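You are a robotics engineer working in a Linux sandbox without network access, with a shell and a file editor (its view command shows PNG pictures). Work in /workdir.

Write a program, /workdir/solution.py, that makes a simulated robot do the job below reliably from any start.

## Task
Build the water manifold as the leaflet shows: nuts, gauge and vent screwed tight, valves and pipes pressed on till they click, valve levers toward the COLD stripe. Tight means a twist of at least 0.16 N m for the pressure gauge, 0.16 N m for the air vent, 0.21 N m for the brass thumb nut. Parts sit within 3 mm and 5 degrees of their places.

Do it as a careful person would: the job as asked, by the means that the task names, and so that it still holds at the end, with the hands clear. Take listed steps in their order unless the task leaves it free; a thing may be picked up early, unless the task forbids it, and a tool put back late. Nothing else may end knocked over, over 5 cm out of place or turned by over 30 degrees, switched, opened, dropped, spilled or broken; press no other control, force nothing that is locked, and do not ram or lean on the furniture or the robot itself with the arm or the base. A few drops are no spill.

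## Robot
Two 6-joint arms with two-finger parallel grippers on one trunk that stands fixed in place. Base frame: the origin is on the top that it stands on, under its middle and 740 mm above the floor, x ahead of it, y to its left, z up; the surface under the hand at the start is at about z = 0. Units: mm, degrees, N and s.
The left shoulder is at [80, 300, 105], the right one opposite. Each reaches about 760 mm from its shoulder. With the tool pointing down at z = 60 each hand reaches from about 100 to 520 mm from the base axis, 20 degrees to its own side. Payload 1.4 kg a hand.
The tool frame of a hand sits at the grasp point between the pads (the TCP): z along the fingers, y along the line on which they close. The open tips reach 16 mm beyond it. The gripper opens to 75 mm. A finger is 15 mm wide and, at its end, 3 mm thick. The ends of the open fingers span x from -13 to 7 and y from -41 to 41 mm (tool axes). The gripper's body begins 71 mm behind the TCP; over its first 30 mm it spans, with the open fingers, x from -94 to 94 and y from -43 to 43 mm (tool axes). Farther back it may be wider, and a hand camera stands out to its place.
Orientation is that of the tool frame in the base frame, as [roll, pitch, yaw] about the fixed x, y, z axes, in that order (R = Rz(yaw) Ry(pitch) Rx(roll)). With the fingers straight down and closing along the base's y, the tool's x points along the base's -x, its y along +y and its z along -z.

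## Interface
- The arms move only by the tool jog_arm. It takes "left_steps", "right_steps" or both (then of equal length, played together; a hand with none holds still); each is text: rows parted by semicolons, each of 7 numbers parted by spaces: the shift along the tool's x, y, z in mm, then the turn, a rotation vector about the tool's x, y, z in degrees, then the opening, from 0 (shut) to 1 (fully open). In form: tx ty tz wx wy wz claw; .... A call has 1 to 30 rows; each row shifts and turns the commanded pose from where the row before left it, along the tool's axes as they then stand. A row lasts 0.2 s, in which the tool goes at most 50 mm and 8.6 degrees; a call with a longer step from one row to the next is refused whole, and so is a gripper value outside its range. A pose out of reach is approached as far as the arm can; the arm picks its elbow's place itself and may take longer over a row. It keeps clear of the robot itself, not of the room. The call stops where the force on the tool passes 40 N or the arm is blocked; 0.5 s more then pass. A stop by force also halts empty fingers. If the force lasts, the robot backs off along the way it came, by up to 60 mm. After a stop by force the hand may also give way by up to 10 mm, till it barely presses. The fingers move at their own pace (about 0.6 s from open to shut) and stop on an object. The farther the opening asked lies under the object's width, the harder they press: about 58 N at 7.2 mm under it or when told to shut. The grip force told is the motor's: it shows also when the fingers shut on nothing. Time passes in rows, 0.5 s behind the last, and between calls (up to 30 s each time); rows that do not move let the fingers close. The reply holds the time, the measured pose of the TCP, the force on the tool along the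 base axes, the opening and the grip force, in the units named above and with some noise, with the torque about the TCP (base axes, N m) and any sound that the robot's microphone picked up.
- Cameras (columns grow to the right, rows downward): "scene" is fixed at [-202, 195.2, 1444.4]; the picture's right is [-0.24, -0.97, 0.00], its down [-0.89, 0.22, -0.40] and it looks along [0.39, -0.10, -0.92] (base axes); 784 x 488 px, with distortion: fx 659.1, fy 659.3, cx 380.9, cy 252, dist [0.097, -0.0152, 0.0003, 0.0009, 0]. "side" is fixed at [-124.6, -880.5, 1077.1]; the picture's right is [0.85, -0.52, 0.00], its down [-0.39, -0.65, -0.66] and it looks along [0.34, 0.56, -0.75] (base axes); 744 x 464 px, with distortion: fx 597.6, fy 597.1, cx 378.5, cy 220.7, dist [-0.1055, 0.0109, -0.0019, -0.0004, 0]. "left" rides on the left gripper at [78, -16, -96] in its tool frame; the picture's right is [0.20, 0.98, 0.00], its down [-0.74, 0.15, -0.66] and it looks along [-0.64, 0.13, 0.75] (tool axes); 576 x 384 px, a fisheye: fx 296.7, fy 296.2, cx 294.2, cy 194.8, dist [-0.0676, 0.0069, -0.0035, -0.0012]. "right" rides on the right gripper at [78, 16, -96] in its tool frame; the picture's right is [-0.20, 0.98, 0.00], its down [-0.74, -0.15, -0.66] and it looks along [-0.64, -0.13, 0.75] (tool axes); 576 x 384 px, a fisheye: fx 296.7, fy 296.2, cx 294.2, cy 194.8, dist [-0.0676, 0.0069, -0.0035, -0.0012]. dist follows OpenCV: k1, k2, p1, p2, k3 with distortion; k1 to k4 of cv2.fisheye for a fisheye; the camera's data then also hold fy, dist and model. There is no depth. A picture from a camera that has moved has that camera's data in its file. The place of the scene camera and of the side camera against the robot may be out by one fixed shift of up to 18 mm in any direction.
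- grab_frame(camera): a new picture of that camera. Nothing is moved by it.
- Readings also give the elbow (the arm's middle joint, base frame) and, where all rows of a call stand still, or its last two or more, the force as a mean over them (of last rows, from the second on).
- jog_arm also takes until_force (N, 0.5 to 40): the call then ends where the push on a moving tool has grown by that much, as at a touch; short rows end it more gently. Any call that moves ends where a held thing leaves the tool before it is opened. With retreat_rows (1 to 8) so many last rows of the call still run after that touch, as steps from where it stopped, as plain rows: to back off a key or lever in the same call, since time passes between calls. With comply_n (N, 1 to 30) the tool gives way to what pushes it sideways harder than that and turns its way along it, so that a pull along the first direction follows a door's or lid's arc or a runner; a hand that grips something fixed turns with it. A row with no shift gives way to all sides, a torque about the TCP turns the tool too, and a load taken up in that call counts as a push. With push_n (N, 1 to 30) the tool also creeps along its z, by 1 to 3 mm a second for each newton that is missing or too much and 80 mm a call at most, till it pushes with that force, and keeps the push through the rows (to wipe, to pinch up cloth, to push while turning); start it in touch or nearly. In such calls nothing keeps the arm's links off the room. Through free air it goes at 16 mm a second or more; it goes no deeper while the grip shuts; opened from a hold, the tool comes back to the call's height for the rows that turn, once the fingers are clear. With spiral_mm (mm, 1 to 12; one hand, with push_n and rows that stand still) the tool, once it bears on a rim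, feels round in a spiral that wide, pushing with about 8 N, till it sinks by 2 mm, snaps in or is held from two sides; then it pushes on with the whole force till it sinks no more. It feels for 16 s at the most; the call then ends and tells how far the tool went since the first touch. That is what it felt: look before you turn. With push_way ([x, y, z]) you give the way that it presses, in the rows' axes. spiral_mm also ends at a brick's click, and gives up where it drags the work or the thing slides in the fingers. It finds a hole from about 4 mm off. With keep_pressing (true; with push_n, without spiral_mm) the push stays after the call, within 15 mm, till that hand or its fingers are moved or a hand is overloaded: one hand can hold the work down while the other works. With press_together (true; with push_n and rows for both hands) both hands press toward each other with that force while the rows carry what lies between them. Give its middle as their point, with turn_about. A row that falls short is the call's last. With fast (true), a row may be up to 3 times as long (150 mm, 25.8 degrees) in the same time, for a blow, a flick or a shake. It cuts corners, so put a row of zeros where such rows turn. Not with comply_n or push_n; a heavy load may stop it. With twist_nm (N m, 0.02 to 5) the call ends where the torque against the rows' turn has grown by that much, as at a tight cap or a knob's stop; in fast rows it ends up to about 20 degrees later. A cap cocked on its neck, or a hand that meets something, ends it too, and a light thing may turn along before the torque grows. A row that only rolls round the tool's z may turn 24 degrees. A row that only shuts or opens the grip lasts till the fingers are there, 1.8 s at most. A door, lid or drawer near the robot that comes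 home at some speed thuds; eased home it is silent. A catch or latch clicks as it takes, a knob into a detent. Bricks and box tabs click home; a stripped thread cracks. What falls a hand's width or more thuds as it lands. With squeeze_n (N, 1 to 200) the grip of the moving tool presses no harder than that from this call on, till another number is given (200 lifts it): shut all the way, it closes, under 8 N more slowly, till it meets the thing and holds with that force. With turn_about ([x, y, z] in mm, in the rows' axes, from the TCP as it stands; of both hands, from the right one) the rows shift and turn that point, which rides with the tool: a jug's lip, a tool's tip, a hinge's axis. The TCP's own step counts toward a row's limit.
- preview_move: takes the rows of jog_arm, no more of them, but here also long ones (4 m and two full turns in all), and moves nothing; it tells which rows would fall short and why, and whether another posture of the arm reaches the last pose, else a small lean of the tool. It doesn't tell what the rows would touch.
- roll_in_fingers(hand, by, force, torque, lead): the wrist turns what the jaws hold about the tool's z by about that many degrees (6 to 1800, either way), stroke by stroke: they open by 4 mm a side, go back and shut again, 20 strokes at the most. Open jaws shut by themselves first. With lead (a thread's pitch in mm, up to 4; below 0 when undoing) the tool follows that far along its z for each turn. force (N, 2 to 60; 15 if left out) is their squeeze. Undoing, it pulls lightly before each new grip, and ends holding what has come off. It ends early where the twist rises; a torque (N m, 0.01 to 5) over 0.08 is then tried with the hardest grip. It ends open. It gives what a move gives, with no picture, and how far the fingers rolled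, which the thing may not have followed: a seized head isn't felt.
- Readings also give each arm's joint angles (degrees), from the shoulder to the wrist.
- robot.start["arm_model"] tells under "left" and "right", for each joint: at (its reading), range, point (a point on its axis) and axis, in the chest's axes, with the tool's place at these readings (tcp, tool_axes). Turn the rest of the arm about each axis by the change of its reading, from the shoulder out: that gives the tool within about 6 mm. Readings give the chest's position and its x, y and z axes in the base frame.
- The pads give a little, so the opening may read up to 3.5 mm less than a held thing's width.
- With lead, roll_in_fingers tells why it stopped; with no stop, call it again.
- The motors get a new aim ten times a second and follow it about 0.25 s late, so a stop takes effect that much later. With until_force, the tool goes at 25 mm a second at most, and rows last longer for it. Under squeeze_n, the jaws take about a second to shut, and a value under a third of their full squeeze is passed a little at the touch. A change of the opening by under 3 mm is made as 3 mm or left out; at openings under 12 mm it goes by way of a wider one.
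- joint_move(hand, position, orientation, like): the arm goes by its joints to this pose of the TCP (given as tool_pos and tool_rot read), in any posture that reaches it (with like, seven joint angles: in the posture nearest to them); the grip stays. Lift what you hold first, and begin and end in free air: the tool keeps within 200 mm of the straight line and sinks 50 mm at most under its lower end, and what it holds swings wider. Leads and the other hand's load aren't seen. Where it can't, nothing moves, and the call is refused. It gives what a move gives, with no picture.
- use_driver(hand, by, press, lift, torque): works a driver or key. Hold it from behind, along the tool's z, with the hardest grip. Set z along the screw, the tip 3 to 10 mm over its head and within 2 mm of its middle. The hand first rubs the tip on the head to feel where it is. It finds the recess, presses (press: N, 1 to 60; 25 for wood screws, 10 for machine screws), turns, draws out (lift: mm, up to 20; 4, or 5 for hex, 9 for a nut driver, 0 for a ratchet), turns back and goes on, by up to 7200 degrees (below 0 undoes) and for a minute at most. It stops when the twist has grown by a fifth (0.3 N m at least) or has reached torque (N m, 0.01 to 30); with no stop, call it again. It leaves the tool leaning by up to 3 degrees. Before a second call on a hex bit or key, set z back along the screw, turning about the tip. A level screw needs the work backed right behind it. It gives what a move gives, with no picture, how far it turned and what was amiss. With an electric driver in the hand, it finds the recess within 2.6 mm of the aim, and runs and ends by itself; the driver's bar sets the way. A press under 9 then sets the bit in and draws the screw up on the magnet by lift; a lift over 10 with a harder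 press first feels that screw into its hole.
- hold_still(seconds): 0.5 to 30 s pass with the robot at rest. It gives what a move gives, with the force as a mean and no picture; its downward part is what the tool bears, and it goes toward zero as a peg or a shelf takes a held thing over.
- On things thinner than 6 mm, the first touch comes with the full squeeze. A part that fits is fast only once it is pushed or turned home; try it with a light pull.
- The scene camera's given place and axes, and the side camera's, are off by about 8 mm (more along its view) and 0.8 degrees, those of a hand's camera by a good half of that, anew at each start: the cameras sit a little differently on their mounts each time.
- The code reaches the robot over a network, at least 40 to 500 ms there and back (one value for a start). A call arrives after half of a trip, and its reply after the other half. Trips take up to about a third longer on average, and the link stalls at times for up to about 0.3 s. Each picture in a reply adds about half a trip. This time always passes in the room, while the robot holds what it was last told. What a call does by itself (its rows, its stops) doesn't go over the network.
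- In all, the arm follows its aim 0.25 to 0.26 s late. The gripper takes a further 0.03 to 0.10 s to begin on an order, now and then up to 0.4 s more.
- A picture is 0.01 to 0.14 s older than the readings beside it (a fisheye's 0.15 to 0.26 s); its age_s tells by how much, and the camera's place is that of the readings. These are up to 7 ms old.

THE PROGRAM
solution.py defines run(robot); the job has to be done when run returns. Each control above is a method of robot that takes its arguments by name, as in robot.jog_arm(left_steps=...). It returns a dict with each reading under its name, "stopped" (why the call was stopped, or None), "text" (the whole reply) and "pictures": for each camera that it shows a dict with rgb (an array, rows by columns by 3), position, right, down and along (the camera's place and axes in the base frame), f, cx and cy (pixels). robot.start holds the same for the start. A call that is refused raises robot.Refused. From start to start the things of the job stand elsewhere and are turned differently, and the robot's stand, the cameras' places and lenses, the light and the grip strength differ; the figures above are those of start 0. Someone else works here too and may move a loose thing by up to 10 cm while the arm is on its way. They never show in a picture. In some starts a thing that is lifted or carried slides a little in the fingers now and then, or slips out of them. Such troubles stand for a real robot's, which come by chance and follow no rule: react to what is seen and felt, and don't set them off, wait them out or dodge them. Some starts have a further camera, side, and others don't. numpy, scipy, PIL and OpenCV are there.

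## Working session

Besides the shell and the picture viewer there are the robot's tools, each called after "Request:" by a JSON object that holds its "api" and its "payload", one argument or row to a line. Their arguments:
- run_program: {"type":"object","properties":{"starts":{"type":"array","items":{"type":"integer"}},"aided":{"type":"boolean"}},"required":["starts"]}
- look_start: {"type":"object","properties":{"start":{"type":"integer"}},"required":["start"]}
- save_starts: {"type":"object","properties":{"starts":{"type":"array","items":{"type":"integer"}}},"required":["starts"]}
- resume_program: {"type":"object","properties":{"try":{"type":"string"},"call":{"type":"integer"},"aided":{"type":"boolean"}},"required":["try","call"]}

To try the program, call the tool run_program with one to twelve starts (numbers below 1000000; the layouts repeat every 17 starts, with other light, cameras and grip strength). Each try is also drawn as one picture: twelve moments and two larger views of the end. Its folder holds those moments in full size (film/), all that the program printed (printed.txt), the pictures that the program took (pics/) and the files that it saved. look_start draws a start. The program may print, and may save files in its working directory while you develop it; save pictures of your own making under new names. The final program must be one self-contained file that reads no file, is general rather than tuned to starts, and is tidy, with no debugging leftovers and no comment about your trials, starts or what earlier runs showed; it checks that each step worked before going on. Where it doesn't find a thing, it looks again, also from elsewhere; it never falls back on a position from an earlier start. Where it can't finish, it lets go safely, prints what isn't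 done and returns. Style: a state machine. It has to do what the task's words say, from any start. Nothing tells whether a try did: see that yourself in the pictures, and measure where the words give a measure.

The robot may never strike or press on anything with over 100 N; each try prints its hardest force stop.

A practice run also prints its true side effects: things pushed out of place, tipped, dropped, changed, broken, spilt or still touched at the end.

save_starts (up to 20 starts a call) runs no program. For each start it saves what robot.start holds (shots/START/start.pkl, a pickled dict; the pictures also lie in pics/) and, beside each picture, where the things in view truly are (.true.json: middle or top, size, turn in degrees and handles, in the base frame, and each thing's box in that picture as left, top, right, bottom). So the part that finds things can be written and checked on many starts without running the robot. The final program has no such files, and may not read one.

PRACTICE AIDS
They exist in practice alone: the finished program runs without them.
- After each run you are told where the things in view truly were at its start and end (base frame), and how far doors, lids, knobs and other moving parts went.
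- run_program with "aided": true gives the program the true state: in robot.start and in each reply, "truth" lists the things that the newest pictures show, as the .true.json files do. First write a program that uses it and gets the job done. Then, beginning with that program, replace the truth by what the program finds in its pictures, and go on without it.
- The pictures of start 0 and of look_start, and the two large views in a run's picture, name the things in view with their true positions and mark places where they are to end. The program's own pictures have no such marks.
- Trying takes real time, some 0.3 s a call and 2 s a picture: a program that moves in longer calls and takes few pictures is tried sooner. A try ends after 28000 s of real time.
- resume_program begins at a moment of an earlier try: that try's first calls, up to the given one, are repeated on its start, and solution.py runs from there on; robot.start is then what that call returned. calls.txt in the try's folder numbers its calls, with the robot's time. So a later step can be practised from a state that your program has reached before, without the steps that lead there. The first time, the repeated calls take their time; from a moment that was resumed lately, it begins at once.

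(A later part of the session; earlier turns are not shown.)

```bash
cd /workdir; cat src/04_parts.py src/05_terrain.py
```

```text
# ------------------------------------------------------------------------------------- parts

ALONG_X, ALONG_Y = turn("y", 90), turn("x", -90)
PLATE_TOP, SADDLE_X, BAR_Y, SADDLE_FLOOR, STUD_TOP = 6.0, 128.0, 37.5, 16.0, 67.0
STUB_XS, NIPPLE_X = (-84.0, -28.0, 28.0), 84.0
FINGER_SECTIONS = ((16, 5.0, 5.8, -4.0, 0.0, 2.8), (12.5, 8.5, 5.6, -9.6, 0.2, 3.8),
                   (-8.4, 10.3, 5.4, -27.7, 0.8, 7.5), (-21.2, 6.0, 5.6, -39.7, 1.8, 12.3),
                   (-48, 6.1, 5.5, -63.9, 3.5, 23.8), (-62, 8.0, 7.5, -70.0, 3.5, 45.0))


def finger_corners(opening, s):
    """The four corners of each section of one finger, in the tool's frame."""
    return np.array([[(front, s * (opening / 2 + inner), z), (edge, s * (opening / 2 + outer), z),
                      (back, s * (opening / 2 + inner + 2), z), (back, s * (opening / 2 + inner), z)]
                     for z, front, edge, back, inner, outer in FINGER_SECTIONS])


@functools.cache
def gripper_solids(opening):
    solids = [box((-94, 2), (-48, 48), (-100, -60), BLACK, traced=False)]
    for s in (-1, 1):
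        solids += [Solid(np.vstack(pair), BLACK, traced=k < 4)
                   for k, pair in enumerate(itertools.pairwise(finger_corners(opening, s)))]
    return solids


ARM_SOLIDS = [[box(*spans, BLACK, traced=False)] for spans in (
    ((-45, 65), (-45, 45), (-100, 45)), ((-45, 45), (-48, 48), (-45, 305)), ((-100, 40), (-45, 45), (-40, 285)),
    ((-45, 45), (-50, 50), (-40, 110)), ((-100, 5), (-50, 50), (-190, -50)), ((0, 100), (-40, 40), (-125, -85)))]
STAND = [drum(125, (0, 40), BLACK, shift(-5), 12, traced=False),
         *(box((5, 105), (s * 195, s * 405), (0, 8), BLACK, traced=False) for s in (-1, 1)),
         *(drum(110, (0, 150), BLACK, shift(60, s * 300), 12, traced=False) for s in (-1, 1))]


def arm_bodies(side, q):
    """Rough boxes round the links of an arm, to know what it hides in a picture."""
    frames = link_frames(side, q)
    return list(zip([*ARM_SOLIDS, gripper_solids(75)], frames[:4] + 3 * frames[6:]))


def either_way(*tilts):
    return sorted({s * tilt for s in (-1, 1) for tilt in tilts})


def grips(point, spins, tilts, width, depth=6.0, cost=0.0, frame=np.eye(4)):
    """Grips round a point of a part, from above its z axis or tilted about the closing line.

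    The point lies between the pads by the given depth beyond the TCP; with no depth, the lowest
    corner of the fingertips is level with it.
    """
    spin, tilt = grid(spins, tilts).T
    poses = shift(*point) @ frame @ turn("z", spin) @ turn("y", 180 - tilt) @ shift(1.0, 0.0, -(depth or 12))
    if depth is None:
        poses[:, 2, 3] += point[2] - apply(poses, finger_corners(width, 1).reshape(-1, 3))[..., 2].min(1)
    return [(T, width, cost) for T in poses]


class Kind:
    """A sort of part: its shape, the ways it can lie and be gripped, and the turns that don't matter.

    A rest is its pose when it lies at the table's origin, and a lean one in which it is propped up.
    Marks are the places of its colours by which it is first noticed. A stop is a pose in which it
    may be let go on the table, with the rest that it then comes to. After a half turn about its flip
    axis a part looks much the same, but need not fit that way, so it is kept the way round that it came.
    """

    def __init__(self, name, solids, rests, marks, holds=(), spins=1, flip=None, yaw_step=15, leans=(),
                 stops=None, weight=0.9):
        self.name, self.solids, self.marks, self.weight = name, solids, marks, weight
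        self.rests, self.plain_rests = [*rests, *leans], len(rests)
        self.stops = stops or [(rest, rest) for rest in rests[:2]]
        self.round, self.yaw_step = spins > 2, yaw_step
        corners = np.vstack([solid.points for solid in solids])
        self.middle = (corners.min(0) + corners.max(0)) / 2
        self.top, self.radius = corners[:, 2].max(), norm(corners - self.middle).max()
        self.symmetries = turn("z", np.arange(spins) * 360 / spins)
        self.over = shift(*self.middle * UP) @ turn(flip, 180) @ shift(*-self.middle * UP) if flip else None
        self.likenesses = np.concatenate([self.symmetries, self.symmetries @ self.over]) if flip else self.symmetries
        self.grips, self.widths, self.grip_costs = (np.array([hold[k] for hold in holds]) for k in range(3))
        self.skin = Skin(solids, np.clip(self.radius / 11, 2.2, 5.0))
        self.hull = thinned(np.vstack([corners, self.skin.points]), 9.0)

    def resting(self, T):
        """The plain rest on the table that is nearest to a pose, and whether it is close to it."""
        spun = T @ turn("z", heading(T[2, :2]) + 180) if self.round and abs(T[2, 2]) < 0.97 else T
        poses, rests = spun @ self.likenesses, np.array(self.rests[:self.plain_rests])
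        leans = angle_between(poses[:, None, 2, :3], rests[:, 2, :3])
        i, j = np.unravel_index(leans.argmin(), leans.shape)
        middle = apply(T, self.middle)
        level = turned_about(middle, swing(poses[i, :3, :3] @ rests[j, 2, :3], UP)) @ T
        drop = middle[2] - apply(rests[j], self.middle)[2]
        return shift(z=-drop) @ level, leans[i, j] < 7 and abs(drop) < 3.5


def end_to_end(length, cost):
    """Grips on both ends of a round part that lies on its side."""
    return grips((0, 0, length / 2), (90, 270), (0,), length, 10, cost, turn("y", -90))


def lying(height, middle, roll=0.0):
    """The rest of a part whose z axis lies level, along the table's x."""
    return shift(z=height) @ turn("x", roll) @ ALONG_X @ shift(z=-middle)


def on_table(solids, T):
    """The pose raised or lowered until the solids just touch the table."""
    return shift(z=-min(apply(T, solid.points)[:, 2].min() for solid in solids)) @ T


def plate_kind():
    """The plate's x runs toward the inlets and its y toward the HOT stripe."""
    solids = [box((-169.5, 169.5), (-77.8, 77.8), (5, 6), GREY),
              box((-95, 95), (59.1, 75), (6, 6.3), RED),
              box((-95, 95), (-75, -59.1), (6, 6.3), BLUE)]
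    for x in (-SADDLE_X, SADDLE_X):
        def prism(section):
            return Solid([(x + dx, y, z) for dx in (-10.9, 10.9) for y, z in section], BLACK)

        block = (23.6, SADDLE_FLOOR), (23.6, 36), (19.6, 40)
        post = (51.4, SADDLE_FLOOR), (51.4, 36), (55.5, 40), (61.8, 40), (61.8, SADDLE_FLOOR)
        solids += [box((x - 10.9, x + 10.9), (-61.8, 61.8), (6, SADDLE_FLOOR), BLACK),
                   prism([(s * y, z) for s in (-1, 1) for y, z in block]),
                   drum(8, (40, STUD_TOP), GREY, shift(x))]
        for s in (-1, 1):
            solids.append(prism([(s * y, z) for y, z in post]))
            solids += [box((x + k * 12, x + k * 15.8), (s * 56.3, s * 61.8), (30, 49.7), BLACK)
                       for k in (-1, 1)]
    marks = [(colour, (x, y, 6)) for colour, y in ((RED, 67), (BLUE, -67)) for x in (-50, -25, 0, 25, 50)]
    return Kind("plate", solids, [np.eye(4)], marks, yaw_step=4)


def bar_kind(colour):
    axis = shift(z=15.2) @ ALONG_X
    solids = [box((-145.3, 145.3), (-12.4, 12.4), (2.6, 27.3), WOOD, traced=False),
              box((-145.3, 145.3), (-12.4, 12.4), (27.3, 27.8), GREY),
              drum(24.3, (-153.9, -145.3), BRASS, axis, 6), drum(24.3, (145.3, 151.2), BRASS, axis, 6),
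              drum(18.2, (151.2, 172.3), COPPER, axis), drum(11.6, (34.6, 43), BRASS, shift(NIPPLE_X))]
    solids += [box((s * 104.1, s * 115.8), (-14.9, 14.9), (0, 30.3), colour) for s in (-1, 1)]
    solids += [drum(22.6, (27.8, 34.6), BRASS, shift(x), 6, 30) for x in (*STUB_XS, NIPPLE_X)]
    for x in STUB_XS:
        solids += [drum(15.7, (34.6, 52.6), COPPER, shift(x)), drum((15.7, 13), (52.6, 54), COPPER, shift(x)),
                   drum(8.4, (54, 54.2), BLACK, shift(x))]
    holds = [hold for x, cost in ((4, 0), (-22, 3), (30, 3), (-50, 10), (56, 10))
             for hold in grips((x, 0, 14), (0, 180), range(-30, 31, 10), 25, cost=cost)]
    holds += [hold for s in (-1, 1) for hold in grips((0, 3 * s, 15.2), (0, 180), (-20, 0, 20), 25, 12, 6,
                                                     turn("x", -90 * s))]
    rests = [on_table(solids, turn("x", roll)) for roll in (0, -90, 90)]
    stops = [(on_table(solids, turn("x", roll)), rests[0]) for roll in (0, -32, 32)]
    return Kind(f"{NAMES[colour]} bar", solids, rests, [(colour, (x, 0, 25)) for x in (-110, 110)],
                holds, 1, "z", 3, stops=stops, weight=5.3)


def clamp_kind():
    solids = [box((-10.95, 10.95), (-60.8, 60.8), (0, 11.7), BLACK)]
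    places = ((0, 0), (-14, 4), (14, 4), (-30, 16), (30, 16))
    holds = [hold for y, cost in places for hold in grips((0, y, 2.5), (90,), range(-40, 41, 10), 22, None, cost)]
    holds += [hold for y, cost in places
              for hold in grips((-1, y, 5.85), (90, 270), (-30, -15, 0, 15, 30), 12, 16, cost, turn("y", -90))]
    rests = [np.eye(4), shift(z=11) @ ALONG_X @ shift(z=-6)]
    leans = [on_table(solids, turn("x", lean)) for lean in (-30, -14, 14, 30)]
    stops = [(rests[0], rests[0]), (on_table(solids, turn("y", 47)), shift(-4))]
    return Kind("clamp", solids, rests, [(BLACK, (0, 0, 6))], holds, 2, "y", 6, leans, stops)


def nut_kind():
    solids = [drum(27.2, (0.1, 13.9), BRASS), drum(7.5, (-0.1, 14.1), BLACK, traced=False)]
    holds = grips((0, 0, 3.5), (0,), either_way(0, 5, 10, 20, 30, 40), 28, None)
    holds += grips((0, 0, 7), (0,), either_way(55, 60), 28, 10, 4) + end_to_end(14, 6)
    return Kind("nut", solids, [np.eye(4), lying(14, 7)], [(BRASS, (0, 0, 7))], holds, 24, "y",
                stops=[(np.eye(4), np.eye(4))])


def gauge_kind():
    solids = [drum(21.5, (0, 14.6), BRASS), drum(39.2, (14.6, 34.6), BLACK, traced=0.3),
              drum(36.3, (34.6, 34.8), GREY)]
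    holds = grips((0, 0, 26), (0,), range(-60, 61, 5), 40, 8)
    holds += grips((0, 0, 24), (0,), either_way(75, 90), 40, 8, 2)
    holds += grips((0, 0, 21), (0,), either_way(120, 130, 140, 150), 40, 9, 2)
    holds += end_to_end(35, 6)
    rests = [np.eye(4), lying(20, 24), shift(z=35) @ turn("y", 180)]
    return Kind("gauge", solids, rests, [(GREY, (0, 0, 35)), (BRASS, (0, 0, 7)), (BLACK, (0, 0, 24))], holds, 24,
                leans=[on_table(solids, turn("y", 58))])


def vent_kind():
    solids = [drum(20.8, (0, 15.2), BRASS), drum(29.4, (15.2, 43.6), BRASS),
              drum((29.4, 26.8), (43.6, 44.8), BRASS), drum(10.2, (44.8, 54.4), RED)]
    holds = grips((0, 0, 36), (0,), range(-60, 61, 5), 30, 7)
    holds += grips((0, 0, 30), (0,), either_way(75, 90, 105, 120, 135), 30)
    holds += [hold for z in (21, 30, 39) for hold in grips((0, 0, z), (0,), either_way(75, 90, 105), 30, 11, 8)]
    holds += end_to_end(54, 6)
    leans = [shift(z=19) @ turn("y", lean) @ shift(z=-28) for lean in (70, 105)]
    return Kind("vent", solids, [np.eye(4), lying(15, 28)], [(BRASS, (0, 0, 26))], holds, 24, leans=leans)


def valve_kind(colour):
    """A valve's lever lies toward its -y, where the camera is to see it. It comes lying with its x up."""
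    solids = [drum(24.4, (0.7, 55.3), BRASS), drum(25.2, (2.4, 7.2), colour), drum(25.2, (48.8, 53.6), colour),
              drum(15, (0.6, 55.4), WOOD, traced=False), drum(9.7, (-19, -12), BRASS, shift(z=28) @ ALONG_Y, 12),
              Solid([(s * x, y, 28 + k * z) for s in (-1, 1) for k in (-1, 1) for y in (-24.2, -18.9)
                     for x, z in ((6, 13), (3.3, 15.7))], colour)]
    holds = [hold for spin, cost in ((90, 0), (70, 1), (110, 1))
             for hold in grips((0, 0, 44), (spin,), range(-30, 31, 10), 25, 4, cost)]
    holds += grips((0, -6.2, 36), (0, 180), range(-30, 31, 10), 37.5, cost=2)
    for roll in (-15, 15):
        for z, tilts in ((36, (*range(30, 61, 5), 75, 90)), (20, (105, 120, 135, 150))):
            holds += grips((0, 0, z), (0, 180), either_way(*tilts), 38.5, 8.5, 2, turn("z", roll) @ shift(y=-6.6))
        for tilts, depth, cost in (((0, 15, 28, 36, 44), 12, 4), ((42, 47, 51), 17, 12)):
            holds += grips((0, 0, 28), (90, 270), either_way(*tilts), 56, depth, cost,
                           turn("z", roll) @ turn("y", 6 * roll))
    over = turned_about((0, 0, 28), (0, 180, 0))
    rests = [np.eye(4), lying(12.5, 28, 15) @ over]
    return Kind(f"{NAMES[colour]} valve", solids, rests, [(BRASS, (0, 0, 28))], holds, 1, "y",
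                stops=[(rest, rest) for rest in (*rests, over)])


@functools.cache
def rack_kind(holes):
    """The rack with pipes in these holes."""
    pipes = [drum(15.7, (38, 87), colour, shift(x, y)) for colour, x, y in holes]
    return Kind("rack", RACK_WOOD + pipes, [np.eye(4)], [(colour, (x, y, 65)) for colour, x, y in holes[:3]],
                yaw_step=5)


def pipe_kind(colour):
    holds = [hold for z in (48, 62) for hold in grips((0, 0, z), (0,), range(-60, 61, 10), 16, 4)]
    holds += grips((0, 0, 48), (0,), either_way(50, 60, 75, 90), 16, 9, 2)
    return Kind(f"{NAMES[colour]} pipe", [drum(15.7, (0.1, 79.9), colour)], [np.eye(4), lying(8, 40)],
                [(colour, (0, 0, 40))], holds, 24, "y", 10, weight=0.1)


NAMES = {RED: "red", BLUE: "blue"}
RACK_HOLES = tuple((colour, x, y) for colour, y in ((RED, 24), (BLUE, -24)) for x in (-55, 0, 55))
RACK_WOOD = [box((-82, 155), (-48, 76), (0, 8), WOOD, traced=False),
             box((-81, 81), (-45, 45), (8, 38), WOOD, traced=False),
             *(drum(12, (8, 22), WOOD, shift(125, y), 8, traced=False) for y in (-16, 44))]
PLATE, CLAMP, NUT, GAUGE, VENT = plate_kind(), clamp_kind(), nut_kind(), gauge_kind(), vent_kind()
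BARS, VALVES, PIPES = ({colour: make(colour) for colour in NAMES} for make in (bar_kind, valve_kind, pipe_kind))
SMALL_KINDS = [CLAMP, NUT, GAUGE, VENT, *VALVES.values()]


# ------------------------------------------------------------------- obstacles and free paths

CELL = 2.5
CORNER = np.array([-250.0, -1100.0])
MAP_SHAPE = (440, 840)
TALL = 2000.0
TIGHT, NEAR, WIDE, ROOMY = range(4)
MARGINS = (2.5, 7.5, 15.0, 45.0)
HEADROOM = (1.5, 1.5, 10.0, 35.0)
PARKED = np.array([0.0, -35.0, 95.0, -15.0, 90.0, 0.0])
BODY_POINTS = np.vstack([
    grid((-96, -74), (-42, -21, 0, 21, 42), (-51,)), grid((-50, -27, -4), (-42, -21, 0, 21, 42), (-62,)),
    grid((-96, -4), (-42, 0, 42), (-80, -102)), ring(32, -125, 8, (-44, 0)), ring(32, -160, 8, (-44, 0)),
    grid((15, 35, 55), (-12, 12), (-94,)), grid((72, 94), (-30, -10, 10, 30), (-91, -122))])
BODY_BERTHS, FINGER_BERTH = np.interp(BODY_POINTS[:, 0], (-70, -4, 15), (72, 65, 48)), 44.0


def cells(xy):
    """Row and column of places in the maps."""
    index = ((xy - CORNER) / CELL + 0.5).astype(np.int32)
    return (np.clip(index[..., 0], 0, MAP_SHAPE[0] - 1), np.clip(index[..., 1], 0, MAP_SHAPE[1] - 1))


def map_places():
    return np.moveaxis(np.indices(MAP_SHAPE), 0, -1) * CELL + CORNER


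def grown(heights, by):
    square, cross = np.ones((3, 3), np.uint8), cv2.getStructuringElement(cv2.MORPH_CROSS, (3, 3))
    for k in range(round(by / CELL)):
        heights = cv2.dilate(heights, square if k % 2 else cross)
    return heights


def height_map(bodies):
    pieces = [apply(T, piece) for solids, T in bodies for solid in solids for piece in solid.pieces]
    heights = np.zeros(MAP_SHAPE, np.float32)
    for P in sorted(pieces, key=lambda P: P[:, 2].max()):
        corners = ((P[:, 1::-1] - CORNER[::-1]) / CELL).round().astype(np.int32)
        cv2.fillConvexPoly(heights, cv2.convexHull(corners), max(float(P[:, 2].max()), 0.0))
    return heights


@functools.cache
def finger_points(opening):
    """Points all over both fingers, close enough together that no part fits between them."""
    points = []
    for s in (-1, 1):
        corners = finger_corners(opening, s)
        for a, b, count in zip(corners, corners[1:], (1, 2, 1, 2, 2)):
            for section in np.linspace(a, b, count, endpoint=False):
                front, edge, back, _ = section
                steps = int(norm(edge - back) / 13) + 2
                points += [front, *np.linspace(edge, back, steps)]
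        points += list(np.linspace(*corners[-1, 1:3], 5))
    return np.array(points)


class Terrain:
    """How high everything stands that one arm has to keep clear of.

    Long ways are to stay above the floor, for what has not been seen or has been moved since.
    """

    def __init__(self, heights, arm, floor):
        self.arm, self.maps = arm, []
        heights = heights.copy()
        self.add_column(heights, shoulder(-arm.side), 76)
        self.add_column(heights, MAST, 58)
        self.links = grown(heights, MARGINS[ROOMY])
        self.add_column(self.links, MAST, 66 + MARGINS[ROOMY])
        self.add_column(heights, shoulder(arm.side), 55, 110.0)
        for before, now in itertools.pairwise((0,) + MARGINS[:ROOMY]):
            heights = grown(heights, now - before)
            self.maps.append(heights)
        self.maps[WIDE:] = np.maximum(heights, floor), np.maximum(self.links, floor)

    @staticmethod
    def add_column(heights, place, radius, top=TALL):
        row, column = cells(np.asarray(place, float)[:2])
        cv2.circle(heights, (int(column), int(row)), round(radius / CELL), top, -1)

    def clear(self, points, level):
        floor = self.maps[level][cells(points[..., :2])] + HEADROOM[level]
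        return (points[..., 2] >= floor).all(-1)

    def admits(self, q, opening, level, load=None):
        """Which of many postures leave room for the arm, its fingers and the points it carries."""
        ok = self.arm.room(q) > 1.0
        frames = self.arm.frames(q[ok])
        elbow, wrist, roll, tool = frames[2], frames[3], frames[5], frames[6] @ self.arm.tip
        links = np.concatenate([apply(elbow, [(0, 0, 0), (-60, 0, 80), (-60, 0, 160)]),
                                apply(wrist, [(0, 0, 0)]), apply(roll, [(0, 0, 0)])], -2)
        body = apply(tool, BODY_POINTS)
        body[..., 2] -= np.minimum(0.06 * body[..., 2], 4)
        free = self.clear(links, ROOMY) & self.clear(body, max(level, NEAR))
        points = finger_points(opening) if load is None else np.vstack([finger_points(opening), load])
        free[free] = self.clear(apply(tool[free], points), level)
        folded = free & (norm(tool[:, :3, 3] - shoulder(self.arm.side)) < 420)
        near = apply(inv(frames[1][folded]) @ tool[folded], np.vstack([BODY_POINTS, points]))
        near[..., 2] -= near[..., 2].clip(0, UPPER_ARM)
        berths = np.r_[BODY_BERTHS, np.full(len(points), FINGER_BERTH)] + self.arm.wariness
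        free[folded] = (norm(near) > berths).all(-1)
        ok[ok] = free
        return ok


def raised(q, by, drawn_in=0.0):
    """The posture with the shoulder leaned back, which lifts the hand."""
    lifted = q + np.array([0, -by - drawn_in, drawn_in, 0, 0, 0])
    return np.clip(lifted, LIMITS[:, 0] + 3, LIMITS[:, 1] - 3) if by or drawn_in else q


JOINT_SWEEP = np.array([8.0, 8.0, 7.0, 4.5, 3.5, 3.0])


def travel_cost(a, b):
    return norm((a - b) * JOINT_SWEEP)


def close_set(waypoints):
    return np.vstack([np.linspace(a, b, int(travel_cost(a, b) / 6) + 3)
                      for a, b in itertools.pairwise(waypoints)])


def ways_up(arm, q):
    """Postures above a given one: straight up where the arm can, else leaning out or drawn back."""
    side, tool = arm.side, forward(arm.side, q)
    across = np.cross(UP, unit((tool[:3, 3] - shoulder(side)) * [1, 1, 0]))
    found = [q]
    for height in (25, 50, 85, 130, 190):
        options = inverse(side, np.array([shift(z=height) @ turned_about(tool[:3, 3], -lean * across) @ tool
                                          for lean in (0, 5, 10, 18, 30)]))
        found += list(options[arm.room(options) > 2][:1])
    return found + [raised(q, *lift) for lift in ((8, 0), (18, 0), (32, 0), (48, 0), (12, 20), (25, 35))]


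def find_path(terrain, start, goal, opening, load=None, may_escape=True):
    """Joint waypoints from start to goal, or None. Margins narrow only close to both ends."""
    for zones in (((70, 1e9, WIDE), (35, 70, NEAR), (12, 35, TIGHT)),
                  ((170, 1e9, WIDE), (80, 170, NEAR), (25, 80, TIGHT))):
        path = search_path(terrain, start, goal, opening, load, zones)
        if path is not None:
            return path
    above = ways_up(terrain.arm, start)[2]
    if may_escape and not terrain.admits(start[None], opening, WIDE, load)[0]:
        path = find_path(terrain, above, goal, opening, load, False)
    return path and [start, *path]


def search_path(terrain, start, goal, opening, load, zones):
    known = {}

    def free(a, b):
        key = (a.tobytes(), b.tobytes())
        if key not in known:
            q = np.linspace(a, b, int(travel_cost(a, b) / 12) + 2)
            away = np.minimum(travel_cost(q, start), travel_cost(q, goal))
            known[key] = all(terrain.admits(q[(away > low) & (away <= high)], opening, level, load).all()
                             for low, high, level in zones)
        return known[key]

    def cost(path):
        return sum(travel_cost(a, b) for a, b in itertools.pairwise(path))

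    exits = [q for q in ways_up(terrain.arm, start) if free(start, q)]
    entries = [q for q in ways_up(terrain.arm, goal) if free(q, goal)]
    for path in sorted(([start, a, b, goal] for a in exits for b in entries), key=cost):
        if free(path[1], path[2]):
            return path
    chance = np.random.default_rng(len(known))
    stops = np.clip(raised((start + goal) / 2, 25) + chance.normal(0, 1, (400, 6)) * [30, 25, 30, 30, 30, 60],
                    LIMITS[:, 0] + 3, LIMITS[:, 1] - 3)
    stops = stops[terrain.admits(stops, opening, WIDE, load)]
    for stop in sorted(stops, key=lambda q: cost([start, q, goal]))[:60]:
        before = next((a for a in exits if free(a, stop)), None)
        after = None if before is None else next((b for b in entries if free(stop, b)), None)
        if after is not None:
            return [start, before, stop, after, goal]
    return None
```

```bash
cd /workdir; cat tools/lg.py; cat exp/lab.py; cat exp/quiet.py
```

```text
from tr import *
import os
KINDS={k.name:k for k in [PLATE,CLAMP,NUT,GAUGE,VENT,*BARS.values(),*VALVES.values(),*PIPES.values()]}
def folder(n): return f'/workdir/off/{n}' if isinstance(n,int) else glob.glob(f'/workdir/runs/{n}')[0]
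def each(n,f='log'):
    with open(folder(n)+f'/{f}.pkl','rb') as fh:
        while True:
            try: yield pickle.load(fh)
            except EOFError: return
def entry(n,k): return next(e for e in each(n) if e['n']==k)
def at(n,t): return [e for e in each(n) if e['t']<=t+.5][-1]
class Rb: pass
def crew_of(e,layout=0,walls=None):
    r=Rb(); r.start=start(layout%17); C=Fitter(r); B=C.bench; B.plate,B.rack=e['plate'],e['rack']; C.floor=48.
    B.loose=[Part(KINDS[k],T,q,h) for k,T,q,h in e['loose']]
    for s,x in zip(B.steps,e['steps']): s.placed,s.fast,s.turned=x
    if e.get('chart') is not None: B.chart.seen,B.chart.wood,B.chart.ridges,B.chart.stood_on=[np.asarray(x,float) for x in e['chart'][:3]]+[e['chart'][3]>0]
    for h in C.hands:
        h.q=PARKED
        if e.get('errors') is not None: h.arm=Arm(h.side,e['errors'][12*(h.side<0):][:12])
        if h.name==e['hand']: h.q,h.slack,h.mount,h.tone,C.busy=e['q'],e['slack'],e['mount'],e['tone'],h; h.reply=dict(h.reply); h.reply[h.name+'_grip_width']=e['width']
    return C
def shown(e,s=1.5,crop=None,extra=(),only=None):
    v=vw(e); C=crew_of(e); last={}
    for name,T,sc,cnt in e['bodies']:
        if sc>.3 and (only is None or name in only): last[name,tuple((T[:2,3]/25).round())]=(KINDS[name].solids if name in KINDS else C.bench.assembly(),T)
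    return over(v,list(last.values())+list(extra),s,crop)
def topmap(C,marks=()):
    H=C.bench.heights(); im=cv2.applyColorMap(np.clip(H*2.5,0,255).astype(np.uint8),cv2.COLORMAP_TURBO)[...,::-1].copy(); im[H<1]=np.where(np.kron(C.bench.chart.bare(),np.ones((4,4)))[H<1,None],200,120)
    for p in [shoulder(1),shoulder(-1),*marks]: r,c=cells(np.asarray(p)[:2]); cv2.circle(im,(int(c),int(r)),4,(255,0,255),2)
    return im[::-1,::-1]


import pickle, os, re, traceback, resource
np.set_printoptions(precision=1,suppress=True,linewidth=200)
NOW=[0.0]; TRUTH=[None]; PICS=[0]; JOB=[None]
def say(*a):
    with open('say.txt','a') as f: f.write(f'[{NOW[0]:.0f}] '+' '.join(map(str,a))+'\n')
def put(name,e):
    with open(name+'.pkl','ab') as f: pickle.dump(e,f)
def remark(r): return [l for l in (r.get('text') or '').split('\n') if l and not l.startswith(('left_','right_','chest','time_s')) and 'joints allow' not in l]
def startno():
    m=re.search(r'start(\d+)',os.getcwd()); return int(m.group(1)) if m else int(os.environ.get('START',0))
def after(cls,name):
    def deco(f):
        old=getattr(cls,name)
        def new(s,*a,**k):
            r=old(s,*a,**k); f(s,r,*a,**k); return r
        setattr(cls,name,new)
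    return deco
def r1(x): return np.round(np.asarray(x,float),1).tolist()
def caller():
    return [f.name for f in traceback.extract_stack()[:-2] if f.name not in ('new','run','<module>','play','steer','wrapped','logged')][-5:]
@after(Hand,'note')
def _(s,_r,reply):
    NOW[0]=reply['time_s']; rm=remark(reply)
    put('trace',dict(hand=s.name,aim=s.aim,q=s.q,tool=s.tool,opening=s.opening,r={k[len(s.name)+1:]:v for k,v in reply.items() if k.startswith(s.name)},t=NOW[0],text=rm,stopped=reply['stopped'],by=caller()))
    if reply['stopped'] or any('heard' in l for l in rm): say('   !',caller()[-3:],' | '.join(rm)[:160])
LAST=[None]
def flush():
    if LAST[0] is not None: put('log',LAST[0]); LAST[0]=None
def picture(s):
    if not s.rested: s.play([s.aim])
    g=s.robot.grab_frame(camera=s.name); p=g['pictures'][s.name]; TRUTH[0]=g.get('truth') or TRUTH[0]; flush(); PICS[0]+=1; B=JOB[0].bench; h=JOB[0].crew.hold
    LAST[0]=dict(n=PICS[0],tag=' '.join(caller()[-3:]),hand=s.name,pic=p,q=s.q,slack=s.slack,width=s.width,truth=TRUTH[0],tool=s.tool,mount=s.mount,tone=s.tone,t=NOW[0],bodies=[],
        chart=np.array([B.chart.seen,B.chart.wood,B.chart.ridges,B.chart.stood_on],np.float16),errors=JOB[0].calibration and JOB[0].calibration.state,plate=B.plate,rack=B.rack,loose=[(x.kind.name,x.pose,x.quality,x.hole) for x in B.loose],steps=[(x.placed,x.fast,x.turned) for x in B.steps],hold=h and (h.part.kind.name,h.grasp,h.score),step=JOB[0].step and B.steps.index(JOB[0].step))
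    return p
Hand.picture=picture
KINDS=[PLATE,CLAMP,NUT,GAUGE,VENT,*BARS.values(),*VALVES.values(),*PIPES.values()]
_fit=fit; FITS=[]
def fit(view,solids,T,*a,**k):
    f=_fit(view,solids,T,*a,**k); name=next((k.name for k in KINDS if k.solids is solids),'assembly'); FITS.append((name,round(f.score,2),f.count)); del FITS[:-4]
    if LAST[0] and view.rgb is LAST[0]['pic']['rgb']: LAST[0]['bodies'].append((name,f.pose,f.score,f.count))
    return f
def logged(name):
    old=getattr(Job,name)
    def wrapped(s):
        c=time.process_time(); JOB[0]=s
        if name not in ('choose','search'): say(name.upper(),(f'{s.bench.steps.index(s.step)}:{s.step.kind.name}' if s.step else ''),(r1(s.part.centre),round(float(s.part.quality),2)) if s.part and name in ('pick','inspect') else '')
        try: return old(s)
        except Exception as e:
            say('  ##',type(e).__name__,e,'' if isinstance(e,Setback) else traceback.format_exc()); raise
        finally:
            if time.process_time()-c>8 and not os.environ.get('START'): say('   cpu',round(time.process_time()-c))
    setattr(Job,name,wrapped)
for _s in State:
    if _s is not State.END: logged(_s.name.lower())
@after(Calibration,'update')
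def _(s,r,hand,q,slack,view,found):
    if not r or found.score<.75: say('   calib',hand.name,r,round(found.score,2))
@after(Job,'chart_anew')
def _(s,r): say('   plate',r1(s.calibration.state[24:]),'errors',r1(s.calibration.state[:24])); stock(s.bench)
def stock(B): say('   stock',', '.join(f'{p.kind.name} {p.centre.round().astype(int).tolist()} {p.quality:.2f}' for p in B.loose if not p.hole),'| rack',B.rack is not None)
@after(Job,'search')
def _(s,r):
    say('SEARCH',s.crew.busy.name,'lacking',[k.name for k in KINDS[1:] if s.bench.lacking(k,SURE)>0],'->',r.name)
    if r is not State.CHOOSE or not any(s.bench.lacking(k,SURE)>0 for k in KINDS[1:]): stock(s.bench)
@after(Route,'pick')
def _(s,r,busy):
    if r: t=s.part.askew(r.skew)@r.symmetry@r.hold; g=int(np.abs(s.kind.grips-r.hold).sum((1,2)).argmin()); say('   route',r.hand.name,'grip',g,'skew'*int(r.skew.any()) and r1(r.skew),'tilt',round(tilt_of(t)),'finish',round(min(s.finish[r.hand][g],999)),'onward',round(min(s.onward[r.hand][g],999)))
@after(Route,'pinch')
def _(s,r):
    say('   pinch',r and (r.hand.name,'w',float(r.width),'tilt',round(tilt_of(s.part.pose@r.hold)),'at',r1((s.part.pose@r.hold)[:3,3]),'leeway',s.bench.leeway))
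@after(Route,'put')
def _(s,r,*a,**k):
    if r[0] is not None: say('   stop at',r1(r[0][0][:3,3]))
_feel=Crew.feel
def feel(s,view):
    g=s.hold.grasp; _feel(s,view); m=s.hold.part.kind.middle; say(f'   #{PICS[0]} feel {s.hold.score:.2f}',r1(apply(s.hold.grasp,m)-apply(g,m)),r1(untwist(s.hold.grasp@inv(g))[3:]))
Crew.feel=feel
@after(Crew,'take')
def _(s,r,part,plan,*a): hand=plan.hand; say(f'   #{PICS[0]} took q{part.quality:.2f}',r1(part.centre),'width',hand.width,'F',r1(hand.reading('wrist_force')))
@after(Fitter,'sight_seat')
def _(s,r,view,step): say(f'   #{PICS[0]} seat',FITS[-2 if step.carrier else -1:],r1(untwist(inv(s.bench.plate@step.seat)@r)))
@after(Fitter,'see_placed')
def _(s,r,step):
    say(f'   placed? fit {r[0].fit.score:.2f} n{r[0].fit.count} share {r[0].share:.2f} vis {r[0].visible:.2f}',r1(r[1]),'turned',round(step.turned),'fast',step.fast)
    if TRUTH[0]:
        P=[t for t in TRUTH[0] if 'backplate' in t['name']]; ts=[t for t in TRUTH[0] if step.kind.name.split()[-1] in t['name']]
        if P and ts:
            c=apply(s.bench.plate@step.seat,step.kind.middle); t=min(ts,key=lambda t:norm(c-t['centre'])); T=shift(*P[0]['centre'][:2])@turn('z',P[0]['yaw'])
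            say('   truth',t['name'],r1(apply(inv(T),t['centre'])),round(wrap(t['yaw']-P[0]['yaw'])),t['tilt'],t['foot_top_z'],'plate',P[0]['centre'][:2],P[0]['yaw'])
@after(Groping,'missed')
def _(s,r,offset):
    c=JOB[0].crew; say('   peck',r1(FOOT[0]),'tilt',round(tilt_of(c.hold.hand.tool)),'F',r1(c.hold.hand.reading('wrist_force')))
FOOT=[None]
@after(Fitter,'foot')
def _(s,r,seat): FOOT[0]=r
@after(Fitter,'lay')
def _(s,r,step,seat): say('   laid',r,r1(FOOT[0]))
@after(Hand,'exert')
def _(s,r,forces,point,**k): say('   exert',round(-forces[-1][2]),'tool',r1(s.tool[:3,3]),'F',r1(s.reading('wrist_force')))
@after(Fitter,'press')
def _(s,r,step,seat): say('   pressed',step.fast,r1(s.foot(seat)))
@after(Fitter,'thumb')
def _(s,r,step): say('   thumbed',step.fast)
@after(Fitter,'screw_on')
def _(s,r,step,seat): say('   screwed on',s.hold.span,r1(s.foot(seat)))
@after(Fitter,'best_strokes')
def _(s,r,step): say('   strokes',r[0].name,'tilt',round(tilt_of(r[1])),'span',r[3])
@after(Hand,'sweep')
def _(s,r,tools,push=0,**k):
    if push: say('   stroke lag',round(wrap(heading(s.tool[:3,1])-heading(tools[-1][:3,1])),1),'off',r1((s.tool-tools[-1])[:3,3]),'w',s.width,'turned',round(JOB[0].step.turned),'M',s.reading('moment')[2],k,(r or '')[:60])
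@after(Hand,'anchor')
def _(s,r): say('   anchor',s.adrift)
@after(Job,'finish')
def _(s,r): flush(); say('END cpu',round(time.process_time()),'MB',resource.getrusage(0).ru_maxrss//1024,'pics',PICS[0])
@after(Crew,'drag')
def _(s,r,hand,part,tools): say('   dragged',len(tools),r1(part.centre))
print=say
```

```bash
cd /workdir; sed -n '/^\[743\]/,$p' runs/021_start330/say.txt | cut -c1-220 | head -90
```

```text
[743]    DROP clamp [72.9, 8.6, 110.2]
[744] Setback in state ENTER: dropped on purpose
[744] RECOVER 2:clamp 
[748] INSPECT 2:clamp ([301.0, -112.0, 17.2], 0.17)
[757]    #77 admit blue valve [606.0, -364.4, 10.9] rel [-261.1, 190.0, 10.9] q0.46 fit 0.67 share 0.76 tilt 90 rest True truth ('blue shutoff valve', [3.0, -0.6, 0.1], 48.0, 90)
[757] SEARCH right lacking ['clamp'] -> CHOOSE
[764]    #78 admit clamp [358.7, -779.1, 47.3] rel [10.6, 589.1, 47.3] q0.51 fit 0.69 share 0.53 tilt 118 rest False truth ('clamp bar', [-27.7, 591.1, 0.7], -172.0, 180)
[764] SEARCH right lacking ['clamp'] -> CHOOSE
[764] INSPECT 2:clamp ([576.2, -190.4, 5.9], 0.38)
[770]    #79 admit clamp [285.8, -165.7, 5.9] rel [46.7, -27.5, 5.9] q0.25 fit 0.99 share 1.25 tilt 1 rest True truth ('clamp bar', [-5.8, -26.3, 42.1], 5.0, 180)
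[770] INSPECT 2:clamp ([285.8, -165.8, 5.9], 0.25)
[783]   ## Setback the clamp is not made out 
[783] Setback in state INSPECT: the clamp is not made out
[783] RECOVER 2:clamp 
[783] INSPECT 2:clamp ([285.8, -165.8, 5.9], 0.25)
[793]   ## Setback the clamp is not made out 
[793] Setback in state INSPECT: the clamp is not made out
[793] RECOVER 2:clamp 
[793] PICK 2:clamp ([358.7, -779.1, 54.8], 0.51)
[793] INSPECT 2:clamp ([358.7, -779.1, 54.8], 0.51)
[810] SEARCH right lacking ['clamp'] -> CHOOSE
[815] SEARCH right lacking ['clamp'] -> CHOOSE
[822]    anchor False
[826] SEARCH left lacking ['clamp'] -> CHOOSE
[832] SEARCH left lacking ['clamp'] -> CHOOSE
[838] SEARCH left lacking ['clamp', 'gauge'] -> CHOOSE
[845] SEARCH left lacking ['clamp', 'gauge'] -> CHOOSE
[854] SEARCH left lacking ['clamp', 'gauge'] -> CHOOSE
[860]    anchor False
[865] SEARCH right lacking ['clamp', 'gauge'] -> CHOOSE
[869] SEARCH right lacking ['clamp', 'gauge'] -> CHOOSE
[875] SEARCH right lacking ['clamp'] -> CHOOSE
[882] SEARCH right lacking ['clamp'] -> CHOOSE
[887] SEARCH right lacking ['clamp'] -> CHOOSE
[893] SEARCH right lacking ['clamp'] -> CHOOSE
[897] SEARCH right lacking ['clamp'] -> CHOOSE
[897] SEARCH right lacking ['clamp'] -> CHOOSE
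[901] SEARCH right lacking ['clamp'] -> CHOOSE
[907] SEARCH right lacking ['clamp'] -> CHOOSE
[913]    anchor False
[918] SEARCH left lacking ['clamp'] -> CHOOSE
[922]    #100 admit clamp [310.8, -144.1, 11.7] rel [20.5, -47.6, 11.7] q0.12 fit 0.69 share 1.19 tilt 1 rest False truth ('clamp bar', [20.2, -43.9, 36.3], -172.0, 180)
[922] SEARCH left lacking ['clamp'] -> CHOOSE
[929] SEARCH left lacking ['clamp'] -> CHOOSE
[936]    anchor False
[941]    #102 admit clamp [542.2, -245.6, 41.2] rel [-204.4, 67.6, 41.2] q0.35 fit 0.48 share 0.62 tilt 134 rest False truth ('clamp bar', [-211.2, 57.6, 6.8], -172.0, 180)
[941] SEARCH right lacking ['clamp'] -> CHOOSE
[941] INSPECT 2:clamp ([310.8, -144.1, 11.7], 0.12)
[947]   ## Setback the clamp is not made out 
[947] Setback in state INSPECT: the clamp is not made out
[947] RECOVER 2:clamp 
[947] INSPECT 2:clamp ([310.8, -144.1, 11.7], 0.12)
[965]    #104 admit gauge [550.6, -1.4, 20.1] rel [-227.5, -175.6, 20.1] q0.18 fit 0.48 share 0.42 tilt 90 rest True truth ('pressure gauge', [-18.6, -362.6, -2.1], 24.0, 0)
[965]   ## Setback the clamp is not made out 
[965] Setback in state INSPECT: the clamp is not made out
[965] RECOVER 2:clamp 
[965] INSPECT 2:clamp ([542.2, -245.6, 48.0], 0.35)
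[979]    #105 admit clamp [320.3, -190.8, 11.6] rel [13.7, -0.4, 11.6] q0.25 fit 0.56 share 0.54 tilt 1 rest False truth ('clamp bar', [10.7, 2.8, 36.4], -172.0, 180)
[985] SEARCH right lacking ['clamp'] -> CHOOSE
[990] SEARCH right lacking ['clamp'] -> CHOOSE
[1001] SEARCH right lacking ['clamp'] -> CHOOSE
[1011] SEARCH right lacking ['clamp'] -> CHOOSE
[1024]    #110 admit clamp [398.7, -193.6, 40.7] rel [-64.3, 7.1, 40.7] q0.18 fit 0.64 share 1.35 tilt 16 rest False truth ('clamp bar', [-67.7, 5.6, 7.3], -172.0, 180)
[1024] SEARCH right lacking ['clamp'] -> CHOOSE
[1024] INSPECT 2:clamp ([398.7, -193.6, 40.7], 0.18)
[1032]   ## Setback the clamp is not made out 
[1032] Setback in state INSPECT: the clamp is not made out
[1032] RECOVER 2:clamp 
[1032] INSPECT 2:clamp ([398.7, -193.6, 40.7], 0.18)
[1038]   ## Setback the clamp is not made out 
[1038] Setback in state INSPECT: the clamp is not made out
[1038] RECOVER 2:clamp 
[1038] INSPECT 2:clamp ([310.0, -189.3, 11.8], 0.53)
[1053]   ## Setback the clamp is not made out 
[1053] Setback in state INSPECT: the clamp is not made out
[1053] RECOVER 2:clamp 
[1058]    #114 admit clamp [254.5, -171.1, 12.1] rel [78.3, -24.0, 12.1] q0.14 fit 0.59 share 1.00 tilt 1 rest False truth ('clamp bar', [25.5, -20.9, 35.9], 5.0, 180)
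[1058]    #114 admit gauge [447.6, -175.0, 24.4] rel [-114.2, -8.5, 24.4] q0.35 fit 0.46 share 0.62 tilt 58 rest False truth ('pressure gauge', [84.4, -189.0, -6.4], 24.0, 0)
[1058] SEARCH right lacking ['clamp'] -> CHOOSE
[1066]    #115 admit clamp [268.9, -179.2, 20.5] rel [64.4, -15.0, 20.5] q0.44 fit 0.74 share 0.83 tilt 13 rest False truth ('clamp bar', [11.1, -12.8, 27.5], 5.0, 180)
[1066]    #115 admit clamp [325.6, -176.6, 11.8] rel [7.7, -14.2, 11.8] q0.12 fit 0.52 share 1.57 tilt 0 rest False truth ('clamp bar', [5.4, -11.4, 36.2], -172.0, 180)
[1066]    #115 admit clamp [460.2, -189.5, 20.4] rel [-125.9, 6.7, 20.4] q0.34 fit 0.82 share 0.46 tilt 13 rest False truth ('clamp bar', [-129.2, 1.5, 27.6], -172.0, 180)
[1066]    #115 admit gauge [446.1, -182.3, 24.3] rel [-112.3, -1.4, 24.3] q0.30 fit 0.53 share 0.78 tilt 58 rest False truth ('pressure gauge', [85.9, -181.7, -6.3], 24.0, 0)
[1066]    #115 admit clamp [545.3, -146.5, 59.1] rel [-213.4, -31.1, 59.1] q0.39 fit 0.63 share 0.45 tilt 100 rest False truth ('clamp bar', [-214.3, -41.5, -11.1], -172.0, 180)
[1066] SEARCH right lacking ['clamp'] -> CHOOSE
[1066] INSPECT 2:clamp ([268.9, -179.2, 20.5], 0.44)
[1075] PICK 2:clamp ([274.8, -180.8, 32.9], 0.48)
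[1075]    pinch ('right', 'w', 22.0, 'tilt', 16, 'at', [277.9, -199.5, 44.5], 'leeway', 0.0)
[1098]    #117 took q0.48 [274.8, -180.8, 32.9] width 21.2 F [-0.2, 1.2, -2.3]
[1098] CARRY 2:clamp 
```

```bash
cd /workdir; cat exp/drop2.py; cat tools/tr.py | head -40; ls tools
```

```text
MOST_ROBOT_SECONDS=float(os.environ.get('LIMIT',1150))
RNG=np.random.default_rng(startno()); LEFT={}; KEEP=set()
def programme(B):
    S=B.steps; v=startno()%4
    order=[[(8,2,1),(9,2,1),(11,2,1),(10,2,1),(12,2,1)],
           [(6,2,1),(7,2,1),(9,2,1),(12,2,1),(8,2,1)],
           [(4,3,0),(2,3,0),(9,2,1),(12,2,1),(8,2,1)],
           [(12,2,1),(9,2,1),(18,2,1),(11,2,1),(8,2,1)]][v]
    for s in S[2:]: s.panel=99
    for k,(i,n,keep) in enumerate(order):
        S[i].panel=3+k; LEFT[S[i]]=n
        if keep: KEEP.add(S[i])
_choose=Job.choose
def choose(s):
    if not LEFT: programme(s.bench)
    if s.step and not s.step.done and s.setbacks>8:
        say('   GIVEUP'); s.step.done=True; s.setbacks=0; s.part=None
    if all(x.done for x in s.bench.steps if x.panel<99): return State.FINISH
    return _choose(s)
Job.choose=choose
_enter=Job.enter
def enter(s):
    st,c=s.step,s.crew; h=c.hold
    if LEFT.get(st,0)>0:
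        LEFT[st]-=1; s.setbacks=0
        for _ in range(30):
            pose=s.bench.plate@shift(RNG.uniform(-100,100)-st.seat[0,3],RNG.normal(0,14)-st.seat[1,3],RNG.uniform(30,70))@st.seat
            tool=leaned(h.hand.arm,h.tool_for(pose))
            if h.hand.arm.reach(tool)>8 and c.terrain(h.hand).admits(h.hand.arm.solve(tool[None]),75,NEAR,c.load(h.hand))[0]:
                c.go_above(h.hand,tool); h.hand.set_opening(min(75,h.width+20)); say('   DROP',h.part.kind.name,r1(apply(inv(s.bench.plate),h.pose[:3,3]))); h.hand.set_opening(0)
                raise Setback('dropped on purpose')
    elif st in LEFT and st not in KEEP:
        s.misses=MOST_MISSES; s.put_away(); s.crew.let_go(); st.done=True; s.part=None; s.setbacks=s.searches=s.picks=s.drags=0
        return State.CHOOSE
    return _enter(s)
Job.enter=enter
def truth_near(kind,c):
    ts=[t for t in TRUTH[0] or [] if kind.name.split()[-1] in t['name']]
    if not ts: return None
    t=min(ts,key=lambda t:norm(c-t['centre'])); return t['name'],r1(np.array(t['centre'])-c),t['yaw'],t['tilt']
@after(Bench,'admit')
def _(s,r,sg,doubted):
    if r and JOB[0].crew.floor<=KNOWN_FLOOR: say(f'   #{PICS[0]} admit',sg.kind.name,r1(sg.centre),'rel',r1(apply(inv(s.plate),sg.centre)),f'q{sg.quality:.2f} fit {sg.fit.score:.2f} share {sg.share:.2f} tilt',round(angle_between(sg.pose[:3,2],UP)),'rest',bool(sg.kind.resting(sg.pose)[1]),'truth',truth_near(sg.kind,sg.centre))
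import pickle,glob,sys,numpy as np,cv2
from S import *
np.set_printoptions(precision=2,suppress=True,linewidth=190)
def load(n,f='trace'): return pickle.load(open(glob.glob(f'/workdir/runs/{n}')[0]+f'/{f}.pkl','rb'))
def extra(e): return [l for l in (e['text'] or '').split('\n') if l and not l.startswith(('left_','right_','chest','time_s')) and 'joints allow' not in l]
def save(name,rgb): cv2.imwrite(f'/workdir/v/{name}.png',np.ascontiguousarray(rgb[...,::-1]))
def sheet(name,ims,cols=2,s=1.0,labels=None):
    ims=[cv2.resize(i,None,fx=s,fy=s,interpolation=cv2.INTER_CUBIC if s>1 else cv2.INTER_AREA) for i in ims]
    H=max(i.shape[0] for i in ims); W=max(i.shape[1] for i in ims); out=np.zeros((-(-len(ims)//cols)*H,cols*W,3),np.uint8)
    for k,i in enumerate(ims):
        y,x=k//cols*H,k%cols*W; out[y:y+i.shape[0],x:x+i.shape[1]]=i
        if labels is not None:
            for c,w in(((0,0,0),3),((255,255,0),1)): cv2.putText(out,str(labels[k]),(x+3,y+14),0,.45,c,w)
    save(name,out)
def gam(im): return (255*(im/255.)**.75).astype(np.uint8)
def over(v,bodies,s=2,crop=None,others=()):
    im=cv2.resize(gam(v.rgb),None,fx=s,fy=s,interpolation=cv2.INTER_CUBIC)
    for solids,T in bodies:
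        o=trace(v,solids,T,others,2.)
        for p in v.project(apply(T,o.points)):
            x,y=((p+.5)*s-.5).round().astype(int); im[max(y-(s>2),0):y+1,max(x-(s>2),0):x+1]=(0,255,0)
    return im if crop is None else im[max(0,int(crop[1]*s)):int(crop[3]*s),max(0,int(crop[0]*s)):int(crop[2]*s)]
import json
def truth(n): return json.load(open(f'/workdir/shots/{n%17}/pics/000_scene.true.json'))['things']
def start(n): return pickle.load(open(f'/workdir/shots/{n}/start.pkl','rb'))
PAL=np.array([[150,110,60],[190,190,190],[20,20,20],[255,0,0],[0,60,255],[255,220,0],[255,120,0]],np.float32)
def clsimg(v): return (v.chances/255.@PAL).clip(0,255).astype(np.uint8)
def ortho(v,im,z=0,step=1):
    P=map_places()[::step,::step]; uv=v.project(np.dstack([P,np.full(P.shape[:2],z)])); o=sample(im,uv); o[~v.inside(uv,0)]=0
    return o[::-1,::-1]
def vw(e,dz=0):
    tool=shift(z=dz)@e['tool']; v=View(e['pic'],tool@e['mount'],e['tone']); v.cover=[(gripper_solids(round(e['width'])),tool)]; return v
def desc(s):
    T=s.fit.pose; return f"{s.kind.name} {apply(T,s.kind.middle).round(1).tolist()} tilt {angle_between(T[:3,2],UP):.0f} sh {s.share:.2f} fit {s.fit.score:.2f}"
S.py
all.sh
ard.py
ard2.py
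brief.sh
calfit.py
calfit2.py
common.py
dropsum.py
e1.py
e2.py
e3.py
e4.py
e5.py
e6.py
ed.py
fake.py
finger.pkl
finger.py
hard.pkl
lg.py
parts.py
parts2.py
parts3.py
plan.py
plate.py
plate0.pkl
plate1.pkl
plate2.py
plate3.pkl
plate3.py
racks.pkl
reach.py
screw.sh
shape.py
stiff.py
t1.py
t10.py
t11.py
t12.py
t13.py
t14.py
t15.py
t16.py
t17.py
t18.py
t19.py
t2.py
t3.py
t30.py
t31.py
t32.py
t33.py
t34.py
t35.py
t4.py
t40.py
t41.py
t42.py
t43.py
t44.py
t45.py
t46.py
t47.py
t48.py
t49.py
t5.py
t50.py
t51.py
t52.py
t53.py
t6.py
t60.py
t61.py
t62.py
t63.py
t64.py
t65.py
t7.py
t70.py
t71.py
t72.py
t8.py
t80.py
t81.py
t82.py
t83.py
t84.py
t85.py
t86.py
t87.py
t88.py
t9.py
t90.py
t91.py
t92.py
t93.py
t94.py
t95.py
t96.py
t97.py
t98.py
tr.py
tri.py
world.py
```

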